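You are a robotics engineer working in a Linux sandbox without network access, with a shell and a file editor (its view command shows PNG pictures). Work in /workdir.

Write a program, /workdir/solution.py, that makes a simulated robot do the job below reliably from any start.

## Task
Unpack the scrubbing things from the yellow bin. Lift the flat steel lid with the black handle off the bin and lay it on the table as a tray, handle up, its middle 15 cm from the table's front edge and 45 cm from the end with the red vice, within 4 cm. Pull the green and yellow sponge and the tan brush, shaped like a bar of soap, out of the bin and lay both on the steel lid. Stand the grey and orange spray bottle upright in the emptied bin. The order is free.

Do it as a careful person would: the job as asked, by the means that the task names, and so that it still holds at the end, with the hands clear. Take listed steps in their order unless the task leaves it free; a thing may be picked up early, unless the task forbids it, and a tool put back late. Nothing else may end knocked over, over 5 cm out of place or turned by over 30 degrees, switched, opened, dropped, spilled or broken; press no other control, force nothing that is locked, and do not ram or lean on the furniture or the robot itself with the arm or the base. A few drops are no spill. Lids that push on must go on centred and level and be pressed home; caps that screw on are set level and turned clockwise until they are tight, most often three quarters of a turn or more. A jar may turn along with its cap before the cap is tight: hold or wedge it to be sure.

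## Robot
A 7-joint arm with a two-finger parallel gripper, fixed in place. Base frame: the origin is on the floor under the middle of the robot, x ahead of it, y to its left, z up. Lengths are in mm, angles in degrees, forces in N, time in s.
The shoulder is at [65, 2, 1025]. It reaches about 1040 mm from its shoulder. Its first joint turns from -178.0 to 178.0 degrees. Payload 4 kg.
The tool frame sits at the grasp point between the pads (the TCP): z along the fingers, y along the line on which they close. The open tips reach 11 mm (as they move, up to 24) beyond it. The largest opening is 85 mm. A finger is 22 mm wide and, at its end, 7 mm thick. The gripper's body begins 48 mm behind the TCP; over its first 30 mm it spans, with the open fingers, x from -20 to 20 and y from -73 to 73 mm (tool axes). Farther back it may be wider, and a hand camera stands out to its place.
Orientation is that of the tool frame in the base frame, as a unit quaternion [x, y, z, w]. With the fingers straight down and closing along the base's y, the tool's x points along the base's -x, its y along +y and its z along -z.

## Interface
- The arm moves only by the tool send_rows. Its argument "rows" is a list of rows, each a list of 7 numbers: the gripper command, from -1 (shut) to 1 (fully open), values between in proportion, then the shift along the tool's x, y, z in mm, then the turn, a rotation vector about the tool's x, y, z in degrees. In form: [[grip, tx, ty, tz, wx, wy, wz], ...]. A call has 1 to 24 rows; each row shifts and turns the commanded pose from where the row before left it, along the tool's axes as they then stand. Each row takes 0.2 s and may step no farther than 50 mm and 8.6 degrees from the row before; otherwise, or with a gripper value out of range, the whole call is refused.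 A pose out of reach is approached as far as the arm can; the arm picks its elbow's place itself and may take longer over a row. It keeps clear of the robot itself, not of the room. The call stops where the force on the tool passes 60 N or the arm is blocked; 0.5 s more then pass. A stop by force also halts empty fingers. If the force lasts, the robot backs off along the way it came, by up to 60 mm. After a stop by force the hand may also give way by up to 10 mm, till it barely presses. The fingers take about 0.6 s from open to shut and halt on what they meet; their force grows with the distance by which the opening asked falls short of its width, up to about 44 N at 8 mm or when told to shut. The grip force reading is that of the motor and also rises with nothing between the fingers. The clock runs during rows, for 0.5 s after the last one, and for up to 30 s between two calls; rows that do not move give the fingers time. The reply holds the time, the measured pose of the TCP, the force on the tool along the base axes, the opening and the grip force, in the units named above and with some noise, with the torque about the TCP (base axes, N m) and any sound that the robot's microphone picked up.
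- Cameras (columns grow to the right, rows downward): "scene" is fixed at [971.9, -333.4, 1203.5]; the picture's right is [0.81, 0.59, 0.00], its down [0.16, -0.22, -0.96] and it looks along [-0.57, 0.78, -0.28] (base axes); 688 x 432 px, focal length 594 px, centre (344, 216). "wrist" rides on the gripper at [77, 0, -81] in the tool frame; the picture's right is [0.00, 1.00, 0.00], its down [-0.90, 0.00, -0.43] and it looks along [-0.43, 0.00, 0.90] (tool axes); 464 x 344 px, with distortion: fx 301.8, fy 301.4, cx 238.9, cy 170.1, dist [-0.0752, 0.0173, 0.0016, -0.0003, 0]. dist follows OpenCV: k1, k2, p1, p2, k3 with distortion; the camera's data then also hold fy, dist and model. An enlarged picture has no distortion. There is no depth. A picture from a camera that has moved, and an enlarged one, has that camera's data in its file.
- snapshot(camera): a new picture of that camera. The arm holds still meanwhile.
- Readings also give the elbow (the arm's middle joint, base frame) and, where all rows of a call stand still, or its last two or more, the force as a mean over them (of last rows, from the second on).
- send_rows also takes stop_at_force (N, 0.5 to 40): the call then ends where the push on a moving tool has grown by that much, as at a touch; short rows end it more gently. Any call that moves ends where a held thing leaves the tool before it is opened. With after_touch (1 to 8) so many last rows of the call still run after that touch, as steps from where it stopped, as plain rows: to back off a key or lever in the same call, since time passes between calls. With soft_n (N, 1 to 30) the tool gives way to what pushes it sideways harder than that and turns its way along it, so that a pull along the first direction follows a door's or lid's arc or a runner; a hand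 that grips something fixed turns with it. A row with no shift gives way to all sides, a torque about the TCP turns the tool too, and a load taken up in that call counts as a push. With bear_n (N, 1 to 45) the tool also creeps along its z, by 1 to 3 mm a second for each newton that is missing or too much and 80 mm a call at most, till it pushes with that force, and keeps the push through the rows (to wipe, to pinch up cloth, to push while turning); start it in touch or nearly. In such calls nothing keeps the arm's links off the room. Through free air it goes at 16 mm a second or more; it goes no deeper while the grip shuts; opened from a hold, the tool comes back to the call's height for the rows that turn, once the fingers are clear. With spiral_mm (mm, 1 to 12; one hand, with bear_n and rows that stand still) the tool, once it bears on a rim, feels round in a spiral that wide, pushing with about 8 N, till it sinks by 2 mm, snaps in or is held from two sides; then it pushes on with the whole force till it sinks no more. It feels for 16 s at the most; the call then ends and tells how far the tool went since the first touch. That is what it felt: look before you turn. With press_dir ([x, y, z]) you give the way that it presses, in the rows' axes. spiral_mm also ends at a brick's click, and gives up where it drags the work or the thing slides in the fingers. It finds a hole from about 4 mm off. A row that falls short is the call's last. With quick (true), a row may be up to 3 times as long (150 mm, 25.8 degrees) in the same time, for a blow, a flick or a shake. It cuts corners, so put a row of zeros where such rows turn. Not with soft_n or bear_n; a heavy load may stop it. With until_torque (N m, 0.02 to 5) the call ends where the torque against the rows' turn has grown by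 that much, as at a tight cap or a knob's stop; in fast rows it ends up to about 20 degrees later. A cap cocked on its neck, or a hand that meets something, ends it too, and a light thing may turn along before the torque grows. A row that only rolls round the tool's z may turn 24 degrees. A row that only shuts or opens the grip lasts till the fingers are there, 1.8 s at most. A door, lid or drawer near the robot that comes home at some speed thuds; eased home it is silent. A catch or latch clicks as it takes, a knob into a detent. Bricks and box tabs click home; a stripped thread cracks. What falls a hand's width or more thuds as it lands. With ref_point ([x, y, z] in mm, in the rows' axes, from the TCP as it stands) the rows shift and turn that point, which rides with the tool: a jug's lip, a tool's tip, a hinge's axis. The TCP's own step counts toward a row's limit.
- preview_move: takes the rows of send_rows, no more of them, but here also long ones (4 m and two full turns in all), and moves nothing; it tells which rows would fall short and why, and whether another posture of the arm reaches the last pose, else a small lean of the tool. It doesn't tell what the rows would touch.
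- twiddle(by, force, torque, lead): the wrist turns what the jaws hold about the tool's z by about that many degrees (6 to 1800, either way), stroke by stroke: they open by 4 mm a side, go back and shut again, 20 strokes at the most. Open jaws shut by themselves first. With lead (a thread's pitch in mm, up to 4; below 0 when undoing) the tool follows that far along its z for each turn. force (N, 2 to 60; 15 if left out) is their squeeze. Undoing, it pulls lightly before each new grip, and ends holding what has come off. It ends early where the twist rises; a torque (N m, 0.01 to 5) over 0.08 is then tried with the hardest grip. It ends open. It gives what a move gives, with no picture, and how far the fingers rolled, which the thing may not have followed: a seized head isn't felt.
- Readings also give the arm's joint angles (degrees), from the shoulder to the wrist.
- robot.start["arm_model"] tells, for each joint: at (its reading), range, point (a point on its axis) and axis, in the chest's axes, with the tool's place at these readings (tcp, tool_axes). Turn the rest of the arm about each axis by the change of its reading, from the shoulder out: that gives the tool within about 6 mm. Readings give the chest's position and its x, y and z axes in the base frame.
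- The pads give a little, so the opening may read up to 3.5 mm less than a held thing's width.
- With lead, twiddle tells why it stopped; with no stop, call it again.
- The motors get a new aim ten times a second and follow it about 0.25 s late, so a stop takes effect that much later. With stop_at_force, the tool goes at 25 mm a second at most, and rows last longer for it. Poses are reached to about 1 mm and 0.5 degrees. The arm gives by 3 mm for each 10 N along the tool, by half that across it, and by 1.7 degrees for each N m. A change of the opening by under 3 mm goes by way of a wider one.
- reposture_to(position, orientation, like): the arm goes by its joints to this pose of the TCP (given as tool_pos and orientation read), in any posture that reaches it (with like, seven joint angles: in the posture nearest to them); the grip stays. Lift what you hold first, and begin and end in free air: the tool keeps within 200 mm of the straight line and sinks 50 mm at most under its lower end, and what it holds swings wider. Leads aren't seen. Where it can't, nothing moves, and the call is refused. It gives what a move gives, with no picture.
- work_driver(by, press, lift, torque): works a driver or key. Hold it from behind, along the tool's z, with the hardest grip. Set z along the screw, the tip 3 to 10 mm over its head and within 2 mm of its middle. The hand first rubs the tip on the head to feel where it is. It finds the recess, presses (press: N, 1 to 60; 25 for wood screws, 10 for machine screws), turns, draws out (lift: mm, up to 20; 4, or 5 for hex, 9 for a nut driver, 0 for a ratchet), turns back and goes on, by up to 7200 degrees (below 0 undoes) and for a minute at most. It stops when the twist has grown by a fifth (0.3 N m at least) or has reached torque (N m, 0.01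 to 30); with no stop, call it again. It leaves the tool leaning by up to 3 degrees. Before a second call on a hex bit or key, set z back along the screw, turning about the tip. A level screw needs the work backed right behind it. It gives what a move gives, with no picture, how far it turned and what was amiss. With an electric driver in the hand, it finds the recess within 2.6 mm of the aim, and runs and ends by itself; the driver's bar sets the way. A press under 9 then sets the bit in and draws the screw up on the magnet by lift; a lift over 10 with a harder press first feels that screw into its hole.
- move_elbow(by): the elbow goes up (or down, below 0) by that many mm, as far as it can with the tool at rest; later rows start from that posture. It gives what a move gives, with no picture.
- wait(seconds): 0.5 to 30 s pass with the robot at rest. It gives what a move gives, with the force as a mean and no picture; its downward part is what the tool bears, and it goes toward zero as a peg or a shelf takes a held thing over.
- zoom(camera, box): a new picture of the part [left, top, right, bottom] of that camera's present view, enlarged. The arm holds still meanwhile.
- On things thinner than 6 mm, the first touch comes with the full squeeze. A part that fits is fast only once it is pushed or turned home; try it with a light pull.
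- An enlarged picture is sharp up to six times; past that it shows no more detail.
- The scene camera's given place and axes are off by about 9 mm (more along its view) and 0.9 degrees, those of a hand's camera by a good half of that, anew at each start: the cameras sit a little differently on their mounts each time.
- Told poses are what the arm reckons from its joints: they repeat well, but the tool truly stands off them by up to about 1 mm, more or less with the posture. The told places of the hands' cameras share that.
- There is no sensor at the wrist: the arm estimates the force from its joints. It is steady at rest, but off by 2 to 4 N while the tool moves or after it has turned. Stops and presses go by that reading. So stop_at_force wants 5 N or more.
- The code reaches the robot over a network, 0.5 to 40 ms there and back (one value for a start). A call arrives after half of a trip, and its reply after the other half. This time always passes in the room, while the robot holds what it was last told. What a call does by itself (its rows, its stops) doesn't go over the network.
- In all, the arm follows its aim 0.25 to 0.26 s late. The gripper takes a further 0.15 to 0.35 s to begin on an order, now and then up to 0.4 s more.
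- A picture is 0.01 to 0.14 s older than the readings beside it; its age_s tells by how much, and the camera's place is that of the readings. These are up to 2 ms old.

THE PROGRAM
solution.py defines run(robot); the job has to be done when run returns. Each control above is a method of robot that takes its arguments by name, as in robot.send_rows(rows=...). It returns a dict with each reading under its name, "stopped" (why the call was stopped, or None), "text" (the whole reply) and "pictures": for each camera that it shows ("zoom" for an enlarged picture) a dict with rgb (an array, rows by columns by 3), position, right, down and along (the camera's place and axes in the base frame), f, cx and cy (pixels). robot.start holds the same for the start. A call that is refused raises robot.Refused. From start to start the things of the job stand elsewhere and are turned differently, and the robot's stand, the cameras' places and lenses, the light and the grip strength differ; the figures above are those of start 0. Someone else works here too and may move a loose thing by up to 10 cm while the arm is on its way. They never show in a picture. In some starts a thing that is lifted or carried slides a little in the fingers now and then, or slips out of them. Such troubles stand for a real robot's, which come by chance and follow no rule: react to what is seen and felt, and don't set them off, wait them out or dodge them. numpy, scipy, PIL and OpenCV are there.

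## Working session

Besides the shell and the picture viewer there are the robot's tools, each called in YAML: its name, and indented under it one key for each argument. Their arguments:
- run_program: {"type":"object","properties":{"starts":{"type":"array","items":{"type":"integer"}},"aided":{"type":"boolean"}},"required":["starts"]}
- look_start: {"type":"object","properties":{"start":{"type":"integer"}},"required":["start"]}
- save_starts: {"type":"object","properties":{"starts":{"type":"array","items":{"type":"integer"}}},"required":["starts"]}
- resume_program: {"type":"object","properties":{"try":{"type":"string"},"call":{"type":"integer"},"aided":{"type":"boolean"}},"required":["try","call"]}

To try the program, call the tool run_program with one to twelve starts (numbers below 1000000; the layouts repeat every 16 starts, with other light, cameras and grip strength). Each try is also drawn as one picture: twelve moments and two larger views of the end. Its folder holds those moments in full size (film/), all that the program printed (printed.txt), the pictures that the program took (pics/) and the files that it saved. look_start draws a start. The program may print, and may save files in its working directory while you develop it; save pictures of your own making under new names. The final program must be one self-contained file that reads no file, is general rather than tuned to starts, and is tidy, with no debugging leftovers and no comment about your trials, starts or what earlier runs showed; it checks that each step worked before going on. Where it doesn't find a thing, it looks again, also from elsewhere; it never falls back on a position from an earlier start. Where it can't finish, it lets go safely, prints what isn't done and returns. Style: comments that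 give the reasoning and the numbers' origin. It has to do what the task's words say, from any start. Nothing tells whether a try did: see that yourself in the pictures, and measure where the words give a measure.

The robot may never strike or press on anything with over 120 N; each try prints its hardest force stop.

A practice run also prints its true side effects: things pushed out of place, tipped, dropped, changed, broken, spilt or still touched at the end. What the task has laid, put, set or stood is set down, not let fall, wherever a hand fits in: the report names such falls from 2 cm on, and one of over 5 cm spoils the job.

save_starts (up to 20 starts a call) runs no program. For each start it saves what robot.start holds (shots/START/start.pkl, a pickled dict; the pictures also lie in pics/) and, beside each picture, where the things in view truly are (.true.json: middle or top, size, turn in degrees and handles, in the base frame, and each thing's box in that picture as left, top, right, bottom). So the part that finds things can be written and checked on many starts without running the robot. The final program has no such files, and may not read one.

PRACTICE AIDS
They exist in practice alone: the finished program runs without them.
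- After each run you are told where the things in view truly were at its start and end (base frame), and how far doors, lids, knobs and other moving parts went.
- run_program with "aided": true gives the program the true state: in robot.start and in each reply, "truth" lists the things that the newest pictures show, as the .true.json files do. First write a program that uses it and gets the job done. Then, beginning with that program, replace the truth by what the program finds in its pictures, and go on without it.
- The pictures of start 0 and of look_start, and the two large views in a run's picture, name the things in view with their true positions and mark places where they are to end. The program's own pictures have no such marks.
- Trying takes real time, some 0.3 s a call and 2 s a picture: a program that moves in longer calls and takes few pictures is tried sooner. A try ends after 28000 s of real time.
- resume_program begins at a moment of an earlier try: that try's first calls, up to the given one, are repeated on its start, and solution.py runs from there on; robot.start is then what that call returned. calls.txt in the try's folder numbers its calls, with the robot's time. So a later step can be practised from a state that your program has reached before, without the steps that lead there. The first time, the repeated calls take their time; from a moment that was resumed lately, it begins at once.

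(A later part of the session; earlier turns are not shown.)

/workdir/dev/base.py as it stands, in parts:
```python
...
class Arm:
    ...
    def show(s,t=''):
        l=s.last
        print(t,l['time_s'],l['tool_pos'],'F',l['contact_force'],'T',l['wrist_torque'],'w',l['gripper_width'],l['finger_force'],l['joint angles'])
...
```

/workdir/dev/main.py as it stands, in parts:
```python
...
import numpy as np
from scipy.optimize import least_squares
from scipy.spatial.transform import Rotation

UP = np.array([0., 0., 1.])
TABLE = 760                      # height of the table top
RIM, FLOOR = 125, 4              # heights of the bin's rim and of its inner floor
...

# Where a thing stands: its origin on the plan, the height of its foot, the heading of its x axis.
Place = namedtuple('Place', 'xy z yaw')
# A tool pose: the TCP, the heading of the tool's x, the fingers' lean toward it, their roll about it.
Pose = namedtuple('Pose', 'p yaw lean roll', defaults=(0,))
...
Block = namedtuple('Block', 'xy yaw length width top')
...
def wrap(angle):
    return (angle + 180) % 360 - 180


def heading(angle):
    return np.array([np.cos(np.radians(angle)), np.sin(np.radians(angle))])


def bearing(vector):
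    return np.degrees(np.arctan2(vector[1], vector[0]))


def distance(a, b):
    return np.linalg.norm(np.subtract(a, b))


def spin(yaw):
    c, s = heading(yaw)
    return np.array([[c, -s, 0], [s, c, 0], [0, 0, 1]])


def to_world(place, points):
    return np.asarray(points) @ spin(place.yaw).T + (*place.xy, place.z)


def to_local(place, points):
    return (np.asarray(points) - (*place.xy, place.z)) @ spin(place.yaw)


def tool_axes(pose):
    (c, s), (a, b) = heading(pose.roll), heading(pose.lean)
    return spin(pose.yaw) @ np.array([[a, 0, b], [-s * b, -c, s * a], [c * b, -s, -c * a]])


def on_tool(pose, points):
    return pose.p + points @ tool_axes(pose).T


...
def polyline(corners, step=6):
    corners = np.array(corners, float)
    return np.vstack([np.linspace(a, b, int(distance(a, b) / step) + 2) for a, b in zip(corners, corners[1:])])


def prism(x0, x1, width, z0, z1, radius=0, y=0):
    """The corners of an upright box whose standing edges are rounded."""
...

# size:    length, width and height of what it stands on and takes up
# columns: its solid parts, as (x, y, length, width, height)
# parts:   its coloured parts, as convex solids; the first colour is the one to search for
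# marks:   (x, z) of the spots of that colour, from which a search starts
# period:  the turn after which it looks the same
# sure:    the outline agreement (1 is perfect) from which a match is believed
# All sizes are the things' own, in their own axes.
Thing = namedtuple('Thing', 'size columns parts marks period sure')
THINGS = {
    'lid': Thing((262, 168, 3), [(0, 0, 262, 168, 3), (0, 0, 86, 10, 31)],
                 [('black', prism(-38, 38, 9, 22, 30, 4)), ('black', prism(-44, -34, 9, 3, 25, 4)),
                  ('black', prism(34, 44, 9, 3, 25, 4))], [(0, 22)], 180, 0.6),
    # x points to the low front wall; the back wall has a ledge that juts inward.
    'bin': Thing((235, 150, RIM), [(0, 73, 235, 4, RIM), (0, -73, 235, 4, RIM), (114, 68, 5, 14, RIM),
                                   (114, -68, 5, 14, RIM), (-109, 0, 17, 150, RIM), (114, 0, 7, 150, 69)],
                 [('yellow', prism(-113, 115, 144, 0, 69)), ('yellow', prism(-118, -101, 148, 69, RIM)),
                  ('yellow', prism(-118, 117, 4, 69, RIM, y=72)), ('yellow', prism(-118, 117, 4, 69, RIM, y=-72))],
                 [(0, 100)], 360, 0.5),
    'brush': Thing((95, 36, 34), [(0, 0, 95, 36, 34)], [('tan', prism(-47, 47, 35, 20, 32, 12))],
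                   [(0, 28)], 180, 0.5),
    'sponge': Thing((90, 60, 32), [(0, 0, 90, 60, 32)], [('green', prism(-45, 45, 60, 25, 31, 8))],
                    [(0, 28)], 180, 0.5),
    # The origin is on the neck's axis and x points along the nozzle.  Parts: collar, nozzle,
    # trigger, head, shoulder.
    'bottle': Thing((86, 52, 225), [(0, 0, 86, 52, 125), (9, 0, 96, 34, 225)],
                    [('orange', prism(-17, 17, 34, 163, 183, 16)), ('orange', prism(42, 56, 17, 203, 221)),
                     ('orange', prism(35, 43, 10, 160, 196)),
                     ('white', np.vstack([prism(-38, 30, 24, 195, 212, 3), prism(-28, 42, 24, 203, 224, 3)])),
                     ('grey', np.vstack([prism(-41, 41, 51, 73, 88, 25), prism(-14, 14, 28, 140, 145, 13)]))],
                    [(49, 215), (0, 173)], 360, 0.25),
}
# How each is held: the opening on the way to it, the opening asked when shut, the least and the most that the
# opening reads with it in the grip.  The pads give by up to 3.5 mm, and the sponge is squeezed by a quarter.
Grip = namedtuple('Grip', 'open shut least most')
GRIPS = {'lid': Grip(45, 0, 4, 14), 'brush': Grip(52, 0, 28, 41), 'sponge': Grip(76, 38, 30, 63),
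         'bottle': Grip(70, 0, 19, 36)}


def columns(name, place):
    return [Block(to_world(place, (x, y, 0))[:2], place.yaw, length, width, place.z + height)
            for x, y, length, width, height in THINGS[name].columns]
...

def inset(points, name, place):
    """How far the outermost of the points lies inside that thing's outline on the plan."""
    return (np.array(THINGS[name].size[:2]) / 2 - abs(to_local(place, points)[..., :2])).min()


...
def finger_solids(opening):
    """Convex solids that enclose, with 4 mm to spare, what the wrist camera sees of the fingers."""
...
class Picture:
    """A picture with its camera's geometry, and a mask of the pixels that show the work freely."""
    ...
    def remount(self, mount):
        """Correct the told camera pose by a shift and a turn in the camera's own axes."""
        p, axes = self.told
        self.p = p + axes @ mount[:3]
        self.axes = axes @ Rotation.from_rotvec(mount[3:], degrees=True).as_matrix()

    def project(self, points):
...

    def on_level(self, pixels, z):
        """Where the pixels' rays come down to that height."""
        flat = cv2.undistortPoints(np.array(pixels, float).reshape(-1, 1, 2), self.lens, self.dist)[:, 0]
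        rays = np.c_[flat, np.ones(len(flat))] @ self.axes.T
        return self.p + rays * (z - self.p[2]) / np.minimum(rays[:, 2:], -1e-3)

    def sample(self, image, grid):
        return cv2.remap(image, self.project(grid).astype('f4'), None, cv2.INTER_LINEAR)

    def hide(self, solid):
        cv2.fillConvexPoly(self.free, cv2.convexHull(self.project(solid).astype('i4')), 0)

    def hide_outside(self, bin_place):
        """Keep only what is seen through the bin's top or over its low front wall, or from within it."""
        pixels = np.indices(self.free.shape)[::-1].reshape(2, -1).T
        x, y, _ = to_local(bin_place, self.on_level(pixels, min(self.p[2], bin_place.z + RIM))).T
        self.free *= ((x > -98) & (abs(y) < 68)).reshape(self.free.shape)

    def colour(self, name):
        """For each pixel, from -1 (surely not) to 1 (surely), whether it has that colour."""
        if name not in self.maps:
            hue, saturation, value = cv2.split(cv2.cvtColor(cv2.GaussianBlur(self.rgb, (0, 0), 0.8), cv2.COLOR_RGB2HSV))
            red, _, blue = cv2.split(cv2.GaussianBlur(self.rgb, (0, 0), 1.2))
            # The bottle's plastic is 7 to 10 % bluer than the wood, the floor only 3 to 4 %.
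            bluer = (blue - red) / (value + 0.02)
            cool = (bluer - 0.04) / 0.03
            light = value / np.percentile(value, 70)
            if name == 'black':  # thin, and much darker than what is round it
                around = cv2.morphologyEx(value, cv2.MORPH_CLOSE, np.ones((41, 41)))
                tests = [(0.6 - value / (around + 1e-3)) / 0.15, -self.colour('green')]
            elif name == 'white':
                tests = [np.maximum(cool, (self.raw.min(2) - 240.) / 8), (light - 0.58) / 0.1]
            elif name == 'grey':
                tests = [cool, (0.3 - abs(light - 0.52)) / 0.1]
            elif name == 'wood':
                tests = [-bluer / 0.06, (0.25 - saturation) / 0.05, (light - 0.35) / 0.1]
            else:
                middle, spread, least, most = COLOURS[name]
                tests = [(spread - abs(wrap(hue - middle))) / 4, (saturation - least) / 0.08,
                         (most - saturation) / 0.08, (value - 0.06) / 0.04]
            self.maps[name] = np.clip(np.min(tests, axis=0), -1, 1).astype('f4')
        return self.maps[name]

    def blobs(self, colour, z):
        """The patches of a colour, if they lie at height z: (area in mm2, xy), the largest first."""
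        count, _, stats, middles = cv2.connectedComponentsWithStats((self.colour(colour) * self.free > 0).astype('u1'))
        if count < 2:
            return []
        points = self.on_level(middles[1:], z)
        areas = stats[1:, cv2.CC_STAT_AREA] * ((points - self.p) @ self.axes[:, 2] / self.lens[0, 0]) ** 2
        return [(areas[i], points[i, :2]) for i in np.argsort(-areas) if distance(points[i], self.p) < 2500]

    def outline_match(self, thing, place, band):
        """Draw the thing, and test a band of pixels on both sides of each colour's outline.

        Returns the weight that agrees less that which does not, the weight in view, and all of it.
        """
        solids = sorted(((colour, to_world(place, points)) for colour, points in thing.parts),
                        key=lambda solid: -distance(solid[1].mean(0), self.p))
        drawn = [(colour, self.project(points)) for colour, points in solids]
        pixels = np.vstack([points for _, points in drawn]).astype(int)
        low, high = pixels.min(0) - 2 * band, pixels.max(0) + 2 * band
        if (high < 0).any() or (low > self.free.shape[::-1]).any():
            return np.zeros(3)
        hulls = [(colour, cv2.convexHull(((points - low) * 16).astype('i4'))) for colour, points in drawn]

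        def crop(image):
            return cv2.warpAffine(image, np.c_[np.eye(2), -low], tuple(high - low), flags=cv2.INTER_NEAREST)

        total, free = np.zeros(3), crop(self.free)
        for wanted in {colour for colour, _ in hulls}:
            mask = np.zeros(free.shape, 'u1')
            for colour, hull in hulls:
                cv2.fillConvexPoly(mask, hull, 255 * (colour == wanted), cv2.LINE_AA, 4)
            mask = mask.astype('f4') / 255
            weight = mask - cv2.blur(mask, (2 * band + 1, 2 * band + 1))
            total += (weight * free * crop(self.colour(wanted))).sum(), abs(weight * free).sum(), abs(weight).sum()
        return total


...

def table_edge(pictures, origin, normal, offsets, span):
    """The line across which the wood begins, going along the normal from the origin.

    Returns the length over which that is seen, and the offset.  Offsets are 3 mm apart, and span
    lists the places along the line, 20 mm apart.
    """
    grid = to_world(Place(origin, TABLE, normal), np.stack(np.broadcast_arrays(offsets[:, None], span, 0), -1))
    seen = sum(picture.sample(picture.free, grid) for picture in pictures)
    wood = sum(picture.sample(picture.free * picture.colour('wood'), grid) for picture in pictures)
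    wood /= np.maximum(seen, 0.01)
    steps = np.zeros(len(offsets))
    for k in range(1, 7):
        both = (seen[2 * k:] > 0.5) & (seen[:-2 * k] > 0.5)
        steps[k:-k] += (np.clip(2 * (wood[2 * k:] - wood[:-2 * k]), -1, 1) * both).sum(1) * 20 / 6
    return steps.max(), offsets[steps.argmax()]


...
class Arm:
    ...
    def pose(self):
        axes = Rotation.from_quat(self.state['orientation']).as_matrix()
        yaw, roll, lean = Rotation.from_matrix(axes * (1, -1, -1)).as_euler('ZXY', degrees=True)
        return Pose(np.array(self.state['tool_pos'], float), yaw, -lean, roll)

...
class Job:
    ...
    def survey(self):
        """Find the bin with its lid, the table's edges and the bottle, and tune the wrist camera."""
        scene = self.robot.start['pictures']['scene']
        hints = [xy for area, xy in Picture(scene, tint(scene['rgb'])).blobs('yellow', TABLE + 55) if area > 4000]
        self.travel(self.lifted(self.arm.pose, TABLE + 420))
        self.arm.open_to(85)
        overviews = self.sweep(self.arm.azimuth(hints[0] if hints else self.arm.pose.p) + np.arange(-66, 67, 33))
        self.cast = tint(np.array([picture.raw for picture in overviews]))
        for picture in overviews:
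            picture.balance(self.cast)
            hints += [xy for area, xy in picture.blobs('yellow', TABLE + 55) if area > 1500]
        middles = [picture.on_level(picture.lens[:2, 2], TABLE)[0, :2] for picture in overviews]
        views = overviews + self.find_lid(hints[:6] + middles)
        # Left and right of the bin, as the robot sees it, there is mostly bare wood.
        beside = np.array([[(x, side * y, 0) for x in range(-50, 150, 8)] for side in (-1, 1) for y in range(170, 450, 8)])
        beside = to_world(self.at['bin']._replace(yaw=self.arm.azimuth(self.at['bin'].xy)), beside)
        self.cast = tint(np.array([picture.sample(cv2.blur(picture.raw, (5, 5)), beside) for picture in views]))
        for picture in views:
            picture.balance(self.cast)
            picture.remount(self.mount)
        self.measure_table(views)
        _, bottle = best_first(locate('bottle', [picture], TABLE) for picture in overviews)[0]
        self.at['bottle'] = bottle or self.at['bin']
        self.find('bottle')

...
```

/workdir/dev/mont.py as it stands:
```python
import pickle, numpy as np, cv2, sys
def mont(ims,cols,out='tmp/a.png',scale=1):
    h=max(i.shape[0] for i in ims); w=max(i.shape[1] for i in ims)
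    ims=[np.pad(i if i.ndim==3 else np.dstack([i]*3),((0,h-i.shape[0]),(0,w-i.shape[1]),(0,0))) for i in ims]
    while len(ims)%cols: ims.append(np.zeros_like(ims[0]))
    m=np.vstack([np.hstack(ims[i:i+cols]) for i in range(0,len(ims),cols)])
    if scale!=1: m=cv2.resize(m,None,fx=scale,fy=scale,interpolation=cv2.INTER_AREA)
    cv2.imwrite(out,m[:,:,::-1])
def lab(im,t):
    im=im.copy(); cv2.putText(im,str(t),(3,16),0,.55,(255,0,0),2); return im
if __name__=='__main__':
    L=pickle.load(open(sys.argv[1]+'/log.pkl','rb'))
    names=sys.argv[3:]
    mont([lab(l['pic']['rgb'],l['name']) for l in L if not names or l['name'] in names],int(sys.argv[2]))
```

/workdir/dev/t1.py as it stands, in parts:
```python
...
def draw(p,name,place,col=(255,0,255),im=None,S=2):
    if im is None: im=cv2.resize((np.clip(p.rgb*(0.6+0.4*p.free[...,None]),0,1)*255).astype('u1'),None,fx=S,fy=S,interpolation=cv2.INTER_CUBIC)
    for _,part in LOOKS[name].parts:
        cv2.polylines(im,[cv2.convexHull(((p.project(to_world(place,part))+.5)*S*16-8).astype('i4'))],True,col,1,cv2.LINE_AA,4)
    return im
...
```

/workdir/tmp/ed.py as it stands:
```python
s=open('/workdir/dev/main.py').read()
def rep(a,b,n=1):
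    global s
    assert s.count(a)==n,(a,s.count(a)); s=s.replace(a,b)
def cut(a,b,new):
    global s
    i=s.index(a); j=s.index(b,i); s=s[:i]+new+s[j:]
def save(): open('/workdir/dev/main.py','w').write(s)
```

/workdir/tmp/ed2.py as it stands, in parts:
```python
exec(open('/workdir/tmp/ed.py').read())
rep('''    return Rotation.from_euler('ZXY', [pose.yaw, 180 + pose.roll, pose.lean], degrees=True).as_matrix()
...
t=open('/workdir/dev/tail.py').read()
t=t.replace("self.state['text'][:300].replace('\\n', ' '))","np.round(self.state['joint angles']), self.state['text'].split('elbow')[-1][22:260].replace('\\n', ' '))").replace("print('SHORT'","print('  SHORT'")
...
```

```bash
cd /workdir && cp dev/main.py dev/main_014.py && cat > tmp/e10.py <<'E'
exec(open('/workdir/tmp/ed.py').read())
rep("from scipy.optimize import least_squares\n","from scipy.optimize import least_squares, minimize\n")
rep("""# Where a thing stands: its origin on the plan, the height of its foot, the heading of its x axis.
Place = namedtuple('Place', 'xy z yaw')""","""# Where a thing is: its middle on the plan, the height of its lowest point, the heading of its x axis and,
# if it has fallen, how it is tipped about its y and x axes.
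Place = namedtuple('Place', 'xy z yaw pitch roll', defaults=(0, 0))""")
rep("""def on_tool(pose, points):""","""def pose_of(p, axes):
    return Pose(p, wrap(bearing(axes[:, 1]) + 90), bearing((-axes[2, 2], axes[2, 0])),
                -np.degrees(np.arcsin(np.clip(axes[2, 1], -1, 1))))


def on_tool(pose, points):""")
cut("# size:    length","def inset(",'''# size:    length, width and height of what it stands on and takes up
# columns: its solid parts, as (x, y, length, width, height)
# body:    its bulk, as a convex solid
# parts:   its coloured parts, as convex solids
# marks:   colour, x and z of the spots from which a search starts
# period:  the turn after which it looks the same
# sure:    the outline agreement (1 is perfect) from which a match is believed
# All sizes are the things' own, in their own axes.
Thing = namedtuple('Thing', 'size columns body parts marks period sure')
THINGS = {
    'lid': Thing((262, 168, 3), [(0, 0, 262, 168, 3), (0, 0, 86, 10, 31)], prism(-131, 131, 168, 0, 3),
                 [('black', prism(-38, 38, 9, 22, 30, 4)), ('black', prism(-44, -34, 9, 3, 25, 4)),
                  ('black', prism(34, 44, 9, 3, 25, 4))], [('black', 0, 22)], 180, 0.6),
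    # x points to the low front wall; the back wall has a ledge that juts inward.
    'bin': Thing((235, 150, RIM), [(0, 73, 235, 4, RIM), (0, -73, 235, 4, RIM), (114, 68, 5, 14, RIM),
                                   (114, -68, 5, 14, RIM), (-109, 0, 17, 150, RIM), (114, 0, 7, 150, 69)],
                 prism(-118, 117, 150, 0, RIM),
                 [('yellow', prism(-113, 115, 144, 0, 69)), ('yellow', prism(-118, -101, 148, 69, RIM)),
                  ('yellow', prism(-118, 117, 4, 69, RIM, y=72)), ('yellow', prism(-118, 117, 4, 69, RIM, y=-72))],
                 [('yellow', 0, 100)], 360, 0.5),
    'brush': Thing((95, 36, 34), [(0, 0, 95, 36, 34)], prism(-47, 47, 36, 0, 34, 12),
                   [('tan', prism(-47, 47, 35, 15, 33, 12)), ('bristly', prism(-41, 41, 28, 1, 15, 6))],
                   [('tan', 0, 24)], 180, 0.55),
    'sponge': Thing((90, 60, 32), [(0, 0, 90, 60, 32)], prism(-45, 45, 60, 0, 32, 8),
                    [('green', prism(-45, 45, 60, 25, 31, 8)), ('yellow', prism(-45, 45, 60, 0, 25, 8))],
                    [('green', 0, 28), ('yellow', 0, 12)], 180, 0.55),
    # The origin is on the neck's axis and x points along the nozzle.  Parts: collar, nozzle,
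    # trigger, head, shoulder.
    'bottle': Thing((86, 52, 225), [(0, 0, 86, 52, 125), (9, 0, 96, 34, 225)], prism(-43, 43, 52, 0, 88, 25),
                    [('orange', prism(-17, 17, 34, 163, 183, 16)), ('orange', prism(42, 56, 17, 203, 221)),
                     ('orange', prism(35, 43, 10, 160, 196)),
                     ('white', np.vstack([prism(-38, 30, 24, 195, 212, 3), prism(-28, 42, 24, 203, 224, 3)])),
                     ('grey', np.vstack([prism(-41, 41, 51, 73, 88, 25), prism(-14, 14, 28, 140, 145, 13)]))],
                    [('orange', 49, 215), ('orange', 0, 173)], 360, 0.25),
}
HULLS = {name: np.vstack([thing.body] + [points for _, points in thing.parts]) for name, thing in THINGS.items()}
SCRUBBERS = ('brush', 'sponge')

# How each is held: the opening on the way to it, the opening asked when shut, the least and the most that the
# opening reads with it in the grip.  The pads give by up to 3.5 mm, and the sponge is squeezed by a quarter.
Grip = namedtuple('Grip', 'open shut least most')
GRIPS = {'lid': Grip(45, 0, 4, 14), 'brush': Grip(52, 0, 28, 41), 'sponge': Grip(76, 38, 30, 63),
         'bottle': Grip(70, 0, 19, 36)}


def tipped(place):
    return bool(place.pitch or place.roll)


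def frame(name, place):
    """The thing's origin and axes."""
    (a, b), (c, s) = heading(place.pitch), heading(place.roll)
    axes = spin(place.yaw) @ np.array([[a, b * s, b * c], [0, c, -s], [-b, a * s, a * c]])
    x, y = place.xy - axes[:2, 2] * THINGS[name].size[2] / 2
    return np.array([x, y, place.z - (HULLS[name] @ axes[2]).min()]), axes


def on_thing(name, place, points):
    origin, axes = frame(name, place)
    return origin + np.asarray(points) @ axes.T


def anchored(name, mark, point, *angles):
    """The place in which the thing, turned by those angles, has its mark at the point."""
    shift = point - on_thing(name, Place(np.zeros(2), 0, *angles), mark)
    return Place(shift[:2], shift[2], *angles)


def flattened(place):
    """The place with the thing lying on its nearest flat side."""
    return place._replace(pitch=0, roll=wrap(90 * round(place.roll / 90)))


def moved(name, pose, old, new):
    """Where a hand that holds the thing goes with it from the old place to the new."""
    (start, before), (end, after) = frame(name, old), frame(name, new)
    turn = after @ before.T
    return pose_of(end + turn @ (pose.p - start), turn @ tool_axes(pose))


def bounds(name, place):
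    """The block that the thing takes up."""
    if not tipped(place):
        return Block(place.xy, place.yaw, *THINGS[name].size[:2], place.z + THINGS[name].size[2])
    points = to_local(place, on_thing(name, place, HULLS[name]))
    low, high = points.min(0), points.max(0)
    return Block(to_world(place, (low + high) / 2)[:2], place.yaw, *(high - low)[:2], place.z + high[2])


def columns(name, place):
    if tipped(place):
        return [bounds(name, place)]
    return [Block(to_world(place, (x, y, 0))[:2], place.yaw, length, width, place.z + height)
            for x, y, length, width, height in THINGS[name].columns]


def footprint(name, place):
    block = bounds(name, place)
    x, y = block.length / 2, block.width / 2
    corners = [(x, y, 0), (x, -y, 0), (-x, -y, 0), (-x, y, 0), (x, y, 0)]
    return to_world(place._replace(xy=block.xy), polyline(corners, 10))


def grip_for(name, place):
    """A thing that has fallen is less well known, and may show the fingers another side."""
    grip = GRIPS[name]
    if not tipped(place):
        return grip
    if name not in SCRUBBERS:
        return grip._replace(open=60, most=grip.most + 8)
    share = bounds(name, flattened(place)).width / THINGS[name].size[1]
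    return Grip(min(85, bounds(name, place).width + 24), grip.shut * share, grip.least * share, grip.most + 8)


''')
cut("    def on_level(self","    def sample(",'''    def rays(self, pixels):
        flat = cv2.undistortPoints(np.array(pixels, float).reshape(-1, 1, 2), self.lens, self.dist)[:, 0]
        return np.c_[flat, np.ones(len(flat))] @ self.axes.T

    def on_plane(self, pixels, point, normal=UP):
        """Where the pixels' rays come down on the plane through the point."""
        rays = self.rays(pixels)
        return self.p + rays * ((point - self.p) @ normal) / np.minimum(rays @ normal, -1e-3)[:, None]

''')
cut("    def hide_outside(","    def colour(",'''    def hide_walls(self, bin_place, point):
        """Hide those faces of the bin's walls that stand between the camera and the point."""
        eye, there = to_local(bin_place, [self.p, point])
        rays = self.rays(np.indices(self.free.shape)[::-1].reshape(2, -1).T) @ spin(bin_place.yaw)
        for axis, at, top in ((0, -118, RIM), (0, -98, RIM), (0, 112, 72), (1, -69, RIM), (1, 69, RIM),
                              (1, -76, RIM), (1, 76, RIM)):
            if (eye[axis] - at) * (there[axis] - at) < 0:
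                far = (at - eye[axis]) / (rays[:, axis] + 1e-9)
                x, y, z = (eye + far[:, None] * rays).T
                self.free[((far > 0) & (abs(x) < 121) & (abs(y) < 78) & (z < top)).reshape(self.free.shape)] = 0

''')
rep("""            elif name == 'white':""","""            elif name == 'bristly':  # light and dark within a few pixels, which a plain edge is not
                most, least = (cv2.morphologyEx(value, way, np.ones((7, 7))) for way in (cv2.MORPH_CLOSE, cv2.MORPH_OPEN))
                tests = [(cv2.blur(1 - least / (most + 1e-3), (5, 5)) - 0.09) / 0.05, -self.colour('tan')]
            elif name == 'white':""")
rep("points = self.on_level(middles[1:], z)","points = self.on_plane(middles[1:], z * UP)")
rep("picture.on_level(picture.lens[:2, 2], TABLE)","picture.on_plane(picture.lens[:2, 2], TABLE * UP)")
cut("    def outline_match(","def table_edge(",'''    def outline_match(self, name, place, band):
        """Draw the thing, and test a band of pixels on both sides of each colour's outline.

        Returns the weight that agrees less that which does not, the weight in view, and all of it.
        """
        origin, axes = frame(name, place)
        solids = sorted(((colour, origin + points @ axes.T) for colour, points in THINGS[name].parts),
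                        key=lambda solid: -distance(solid[1].mean(0), self.p))
        drawn = [(colour, self.project(points)) for colour, points in solids]
        pixels = np.vstack([points for _, points in drawn]).astype(int)
        low, high = pixels.min(0) - 2 * band, pixels.max(0) + 2 * band
        if (high < 0).any() or (low > self.free.shape[::-1]).any():
            return np.zeros(3)
        hulls = [(colour, cv2.convexHull(((points - low) * 16).astype('i4'))) for colour, points in drawn]

        def crop(image):
            return cv2.warpAffine(image, np.c_[np.eye(2), -low], tuple(high - low), flags=cv2.INTER_NEAREST)

        total, free = np.zeros(3), crop(self.free)
        for wanted in {colour for colour, _ in hulls}:
            mask = np.zeros(free.shape, 'u1')
            for colour, hull in hulls:
                cv2.fillConvexPoly(mask, hull, 255 * (colour == wanted), cv2.LINE_AA, 4)
            mask, seen = mask.astype('f4') / 255, crop(self.colour(wanted))
            weight = mask - cv2.blur(mask, (2 * band + 1, 2 * band + 1))
            # The sponge's yellow has no outline against the bin's.
            if not (name == 'sponge' and wanted == 'yellow' and (np.minimum(weight, 0) * seen).sum() < 0):
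                total += (weight * free * seen).sum(), abs(weight * free).sum(), abs(weight).sum()
        return total


def agreement(name, place, pictures, band=6):
    """How well the outlines agree, up to 1.  A match that is partly hidden counts for less."""
    match, in_view, whole = np.sum([picture.outline_match(name, place, band) for picture in pictures], axis=0)
    return match / (np.sqrt(in_view * whole) + 10)


def settle(name, place, pictures, steps=(8, 4, 2, 1, 0.5)):
    """Shift and turn the place, in ever smaller steps, till the outlines agree best."""
    lever = max(abs(points[:, 0]).max() for _, points in THINGS[name].parts)
    for step in steps:
        band = int(max(6, 1.5 * step))
        best = agreement(name, place, pictures, band)
        for _ in range(12):
            tries = [place._replace(xy=place.xy + step * heading(place.yaw + a)) for a in range(0, 360, 90)]
            tries += [place._replace(yaw=place.yaw + np.degrees(side * step / lever)) for side in (-1, 1)]
            scores = [agreement(name, tried, pictures, band) for tried in tries]
            if max(scores) <= best:
                break
            best, place = max(scores), tries[np.argmax(scores)]
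    return best, place


def settle_freely(name, place, pictures):
    """Let the height and the tilt vary too.  That takes pictures from several sides."""
    middle = THINGS[name].parts[0][1].mean(0)
    x = np.r_[on_thing(name, place, middle), place[2:]]

    def place_at(x):
        free = anchored(name, middle, x[:3], *x[3:])
        return free._replace(z=max(free.z, TABLE))

    for step, band in ((12, 12), (6, 6), (3, 6)):
        simplex = x + step * np.vstack([np.zeros(6), np.diag((1, 1, 1, 1, 1, 1.5))])
        fit = minimize(lambda x: -agreement(name, place_at(x), pictures, band), x, method='Nelder-Mead',
                       options=dict(initial_simplex=simplex, maxfev=150))
        x = fit.x
    return -fit.fun, place_at(x)


def best_first(scored):
    return sorted(scored, key=lambda entry: -entry[0])


def refine(name, place, pictures, free=False):
    """The best match near the place: (score, place)."""
    if name != 'lid':
        return (settle_freely if free else settle)(name, place, pictures)
    # A cable can look like the handle, but has no plate round it.
    if not free:
        return fit_plate(pictures, place, LEVEL)[:2]
    _, place = settle_freely(name, place, pictures)
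    bar = on_thing(name, place, (0, 0, 26))  # the thin handle says little about the roll round it
    rolled = [anchored(name, (0, 0, 26), bar, place.yaw, place.pitch, place.roll + by) for by in range(-24, 25, 6)]
    return best_first(fit_plate(pictures, start, ASLANT)[:2] for start in rolled)[0]


def candidates(name, pictures, z, tips=((0, 0),)):
    """Rough matches of a thing that rests at height z, tipped by one of those (pitch, roll); the best first."""
    thing, starts, picks = THINGS[name], [], []
    for (colour, x, height), picture, tip in product(thing.marks, pictures, tips):
        level = on_thing(name, Place(np.zeros(2), z, 0, *tip), (x, 0, height))[2]
        for area, xy in picture.blobs(colour, level)[:12]:
            if area > 60:
                turned = [anchored(name, (x, 0, height), np.r_[xy, level], yaw, *tip)._replace(z=z)
                          for yaw in range(0, thing.period, 15)]
                scored = best_first((agreement(name, place, [picture], 12), place) for place in turned)
                starts += [(agreement(name, place, pictures, 12), place) for _, place in scored[:4]]
    for score, place in best_first(settle(name, place, pictures, (16, 8, 4))
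                                   for _, place in best_first(starts)[:12 + len(tips)]):
        if all(distance(place.xy, other.xy) > 10 or abs(wrap(np.subtract(place[2:], other[2:]))).max() > 15
               for _, other in picks):
            picks.append((score, place))
    return picks


def locate(name, pictures, z, believed=None):
    """The best match of a thing that stands at height z, or lies there as it is believed to: (score, place)."""
    picks = [place for _, place in candidates(name, pictures, z)[:4]]
    if name == 'bin' and picks:  # only the notch tells its front from its back
        picks.append(picks[0]._replace(yaw=picks[0].yaw + 180))
    if believed:
        picks.append(flattened(believed)._replace(z=z))
    return best_first([refine(name, place, pictures) for place in picks] + [(0, None)])[0]


def plate_rim(place, grown=0):
    """Points along the edge of the lid's plate, their outward normals, and the plate's own normal."""
    length, width, thickness = THINGS['lid'].size
    points, normals = [], []
    for side in (-1, 1):
        for x in np.arange(8 - length / 2, length / 2 - 7, 6):
            points.append((x, side * (width / 2 + grown), thickness))
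            normals.append((0, side, 0))
        for y in np.arange(6 - width / 2, width / 2 - 5, 6):
            points.append((side * (length / 2 + grown), y, thickness))
            normals.append((side, 0, 0))
    origin, axes = frame('lid', place)
    return origin + points @ axes.T, normals @ axes.T, axes[:, 2]


def rim_edges(picture, place, reach):
    """The sharpest change of tone within reach of each rim point: its pixel, which points have one, which show."""
    points, normals, up = plate_rim(place)
    lines = points[:, None] + np.arange(-reach - 1, reach + 1.1, 0.5)[:, None] * normals[:, None]
    tones = np.mean([picture.sample(picture.rgb, lines + k * np.cross(up, normals)[:, None]) for k in (-2, 0, 2)], 0)
    jumps = np.linalg.norm(tones[:, 4:] - tones[:, :-4], axis=2)
    sharpest = jumps.argmax(1)
    showing = picture.sample(picture.free, lines).min(1) > 0.99
    found = showing & (jumps.max(1) > 0.025) & (sharpest > 0) & (sharpest < jumps.shape[1] - 1)
    return picture.project(lines[np.arange(len(lines)), sharpest + 2])[found], found, showing


# How far each unknown of a plate fit may be off: x, y, z, yaw, pitch, roll, the widening of the plate by blur,
# and the shift and the turn of the camera's mount.  The mount is about 5 mm and half a degree off in all,
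# mostly along its view; till that is known, it makes the plate seem higher or lower.
LEVEL = (20, 20, 4, 10, 0, 0, 1)
ASLANT = (20, 20, 20, 10, 10, 10, 1)
CALIBRATING = (20, 20, 0, 10, 0, 0, 1, 3, 3, 4, 0.3, 0.3, 0.3)


def fit_plate(pictures, place, spread):
    """Fit the plate's outline to edges, as bare steel has no colour of its own.

    The camera's mount can be fitted too: its error moves with the hand and the lid does not, so
    views from several sides tell the two apart.
    Returns the share of the visible rim that has an edge within 1.5 mm, the place and the mount.
    """
    guess = np.r_[frame('lid', place)[0], place[2:], np.zeros(len(spread) - 6)]

    def unpack(offsets):
        x = guess + offsets * spread
        return anchored('lid', (0, 0, 0), x[:3], *x[3:6]), x[6], x[7:]

    def misses(offsets):
        lid, grown, mount = unpack(offsets)
        points, normals, up = plate_rim(lid, grown)
        out = []
        for picture, (pixels, found, _) in zip(pictures, edges):
            if len(mount):
                picture.remount(mount)
            if found.any():
                out += list(((picture.on_plane(pixels, points[0], up) - points[found]) * normals[found]).sum(1))
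        return np.array(out)

    fit = np.zeros(len(spread))
    for reach in (12, 6, 3):
        edges = [rim_edges(picture, unpack(fit)[0], reach) for picture in pictures]
        cap = reach / 4  # so that stray edges have little say
        fit = least_squares(lambda x: np.r_[cap * np.tanh(misses(x) / cap) / 1.3, x], fit).x
        close = (abs(misses(fit)) < 1.5).sum()
    lid, _, mount = unpack(fit)
    showing = sum(edge[2].sum() for edge in edges)
    return close / max(showing, 80), lid if tipped(lid) else lid._replace(z=place.z), mount


''')
save()
E
python3 tmp/e10.py && cat > tmp/t5.py <<'E'
import pickle,sys,numpy as np,cv2,time
sys.path.insert(0,'/workdir/dev')
from mont import *
import main as M
np.set_printoptions(precision=1,suppress=True,linewidth=200)
def pic(D,i):
    e=D['log'][i]; P=M.Picture(e['pic'],D['cast'],D['mount'])
    from scipy.spatial.transform import Rotation
    L=e['last']; pose=M.pose_of(np.array(L['tool_pos'],float),Rotation.from_quat(L['orientation']).as_matrix())
    for s in M.finger_solids(L['gripper_width']): P.hide(M.on_tool(pose,s))
    return P
def load(r): return pickle.load(open('/workdir/runs/'+r+'/log.pkl','rb'))
def f(p): return p and '(%.0f %.0f z%.0f y%.0f p%.0f r%.0f)'%(*p.xy,*p[1:])
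def crop(P,c,img,R=60,S=225,draw=None):
    uv=P.project(np.array(c,float)); d=(c-P.p)@P.axes[:,2]; r=R*300/d
    A=np.array([[S/2/r,0,S/2-uv[0]*S/2/r],[0,S/2/r,S/2-uv[1]*S/2/r]])
    im=cv2.warpAffine(img,A,(S,S),flags=cv2.INTER_CUBIC)
    if draw:
        for col,pts in M.THINGS[draw[0]].parts+[(0,M.THINGS[draw[0]].body)]*(draw[0] in('lid','bottle')):
            q=P.project(M.on_thing(*draw,pts))@A[:,:2].T+A[:,2]
            cv2.polylines(im,[cv2.convexHull((q*16).astype('i4'))],True,(0,255,255),1,cv2.LINE_AA,4)
    return im
def grey(m): return cv2.cvtColor(((m+1)*127).astype('u1'),cv2.COLOR_GRAY2RGB)
if __name__=='__main__':
    o=[];o2=[]
    for r,idx in (('014_start2',[25,28,30,26]),('014_start11',[24,26,27,28])):
        D=load(r); Ps=[pic(D,i) for i in idx]; t=D['log'][idx[0]]['truth']['parts brush']; c=np.array(t['centre'])
        t0=time.time(); C=M.candidates('brush',Ps[:3],762,[(0,r) for r in (0,90,180,-90)]); print(t,time.time()-t0)
        for s,p in C[:6]:
            s1,p1=M.settle('brush',p,Ps[:3]); t0=time.time(); s2,p2=M.settle_freely('brush',p,Ps[:3]); print('%.2f'%s,f(p),'%.2f'%s1,f(p1),'%.2f'%s2,f(p2),round(time.time()-t0,1))
        for P in Ps:
            o.append(crop(P,c,P.raw,draw=('brush',C[0][1]))); o2.append(crop(P,c,grey(P.colour('bristly'))))
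    mont(o+o2,8,scale=1)
E
python3 tmp/t5.py
```

```text
{'name': 'parts brush', 'centre': [438.0, 559.0, 778.0], 'size': [95.0, 36.0, 34.0], 'yaw': -65.0, 'tilt': 90, 'foot_top_z': [760.0, 796.0]} 2.058527708053589
0.67 (437 557 z762 y115 p0 r-90) 0.67 (437 557 z762 y116 p0 r-90) 0.68 (437 558 z760 y116 p0 r-90) 0.7
0.42 (424 552 z762 y115 p0 r0) 0.43 (424 551 z762 y116 p0 r0) 0.46 (425 552 z760 y116 p0 r-9) 0.5
0.37 (425 550 z762 y115 p0 r90) 0.39 (423 552 z762 y116 p0 r90) 0.47 (425 552 z760 y115 p-0 r83) 0.6
{'name': 'parts brush', 'centre': [184.0, 538.0, 784.0], 'size': [95.0, 36.0, 34.0], 'yaw': -86.0, 'tilt': 97, 'foot_top_z': [758.0, 810.0]} 1.8593449592590332
0.66 (183 541 z762 y95 p0 r90) 0.67 (184 540 z762 y94 p0 r90) 0.68 (183 540 z760 y94 p-4 r91) 0.6
0.42 (183 539 z762 y95 p0 r0) 0.43 (184 539 z762 y94 p0 r0) 0.45 (184 539 z760 y95 p-7 r-6) 0.6
0.41 (201 538 z762 y95 p0 r-90) 0.43 (200 540 z762 y94 p0 r-90) 0.47 (197 540 z760 y94 p-1 r-81) 0.6
0.37 (198 540 z762 y95 p0 r0) 0.39 (199 540 z762 y95 p0 r0) 0.41 (199 539 z760 y93 p-9 r3) 0.7
```

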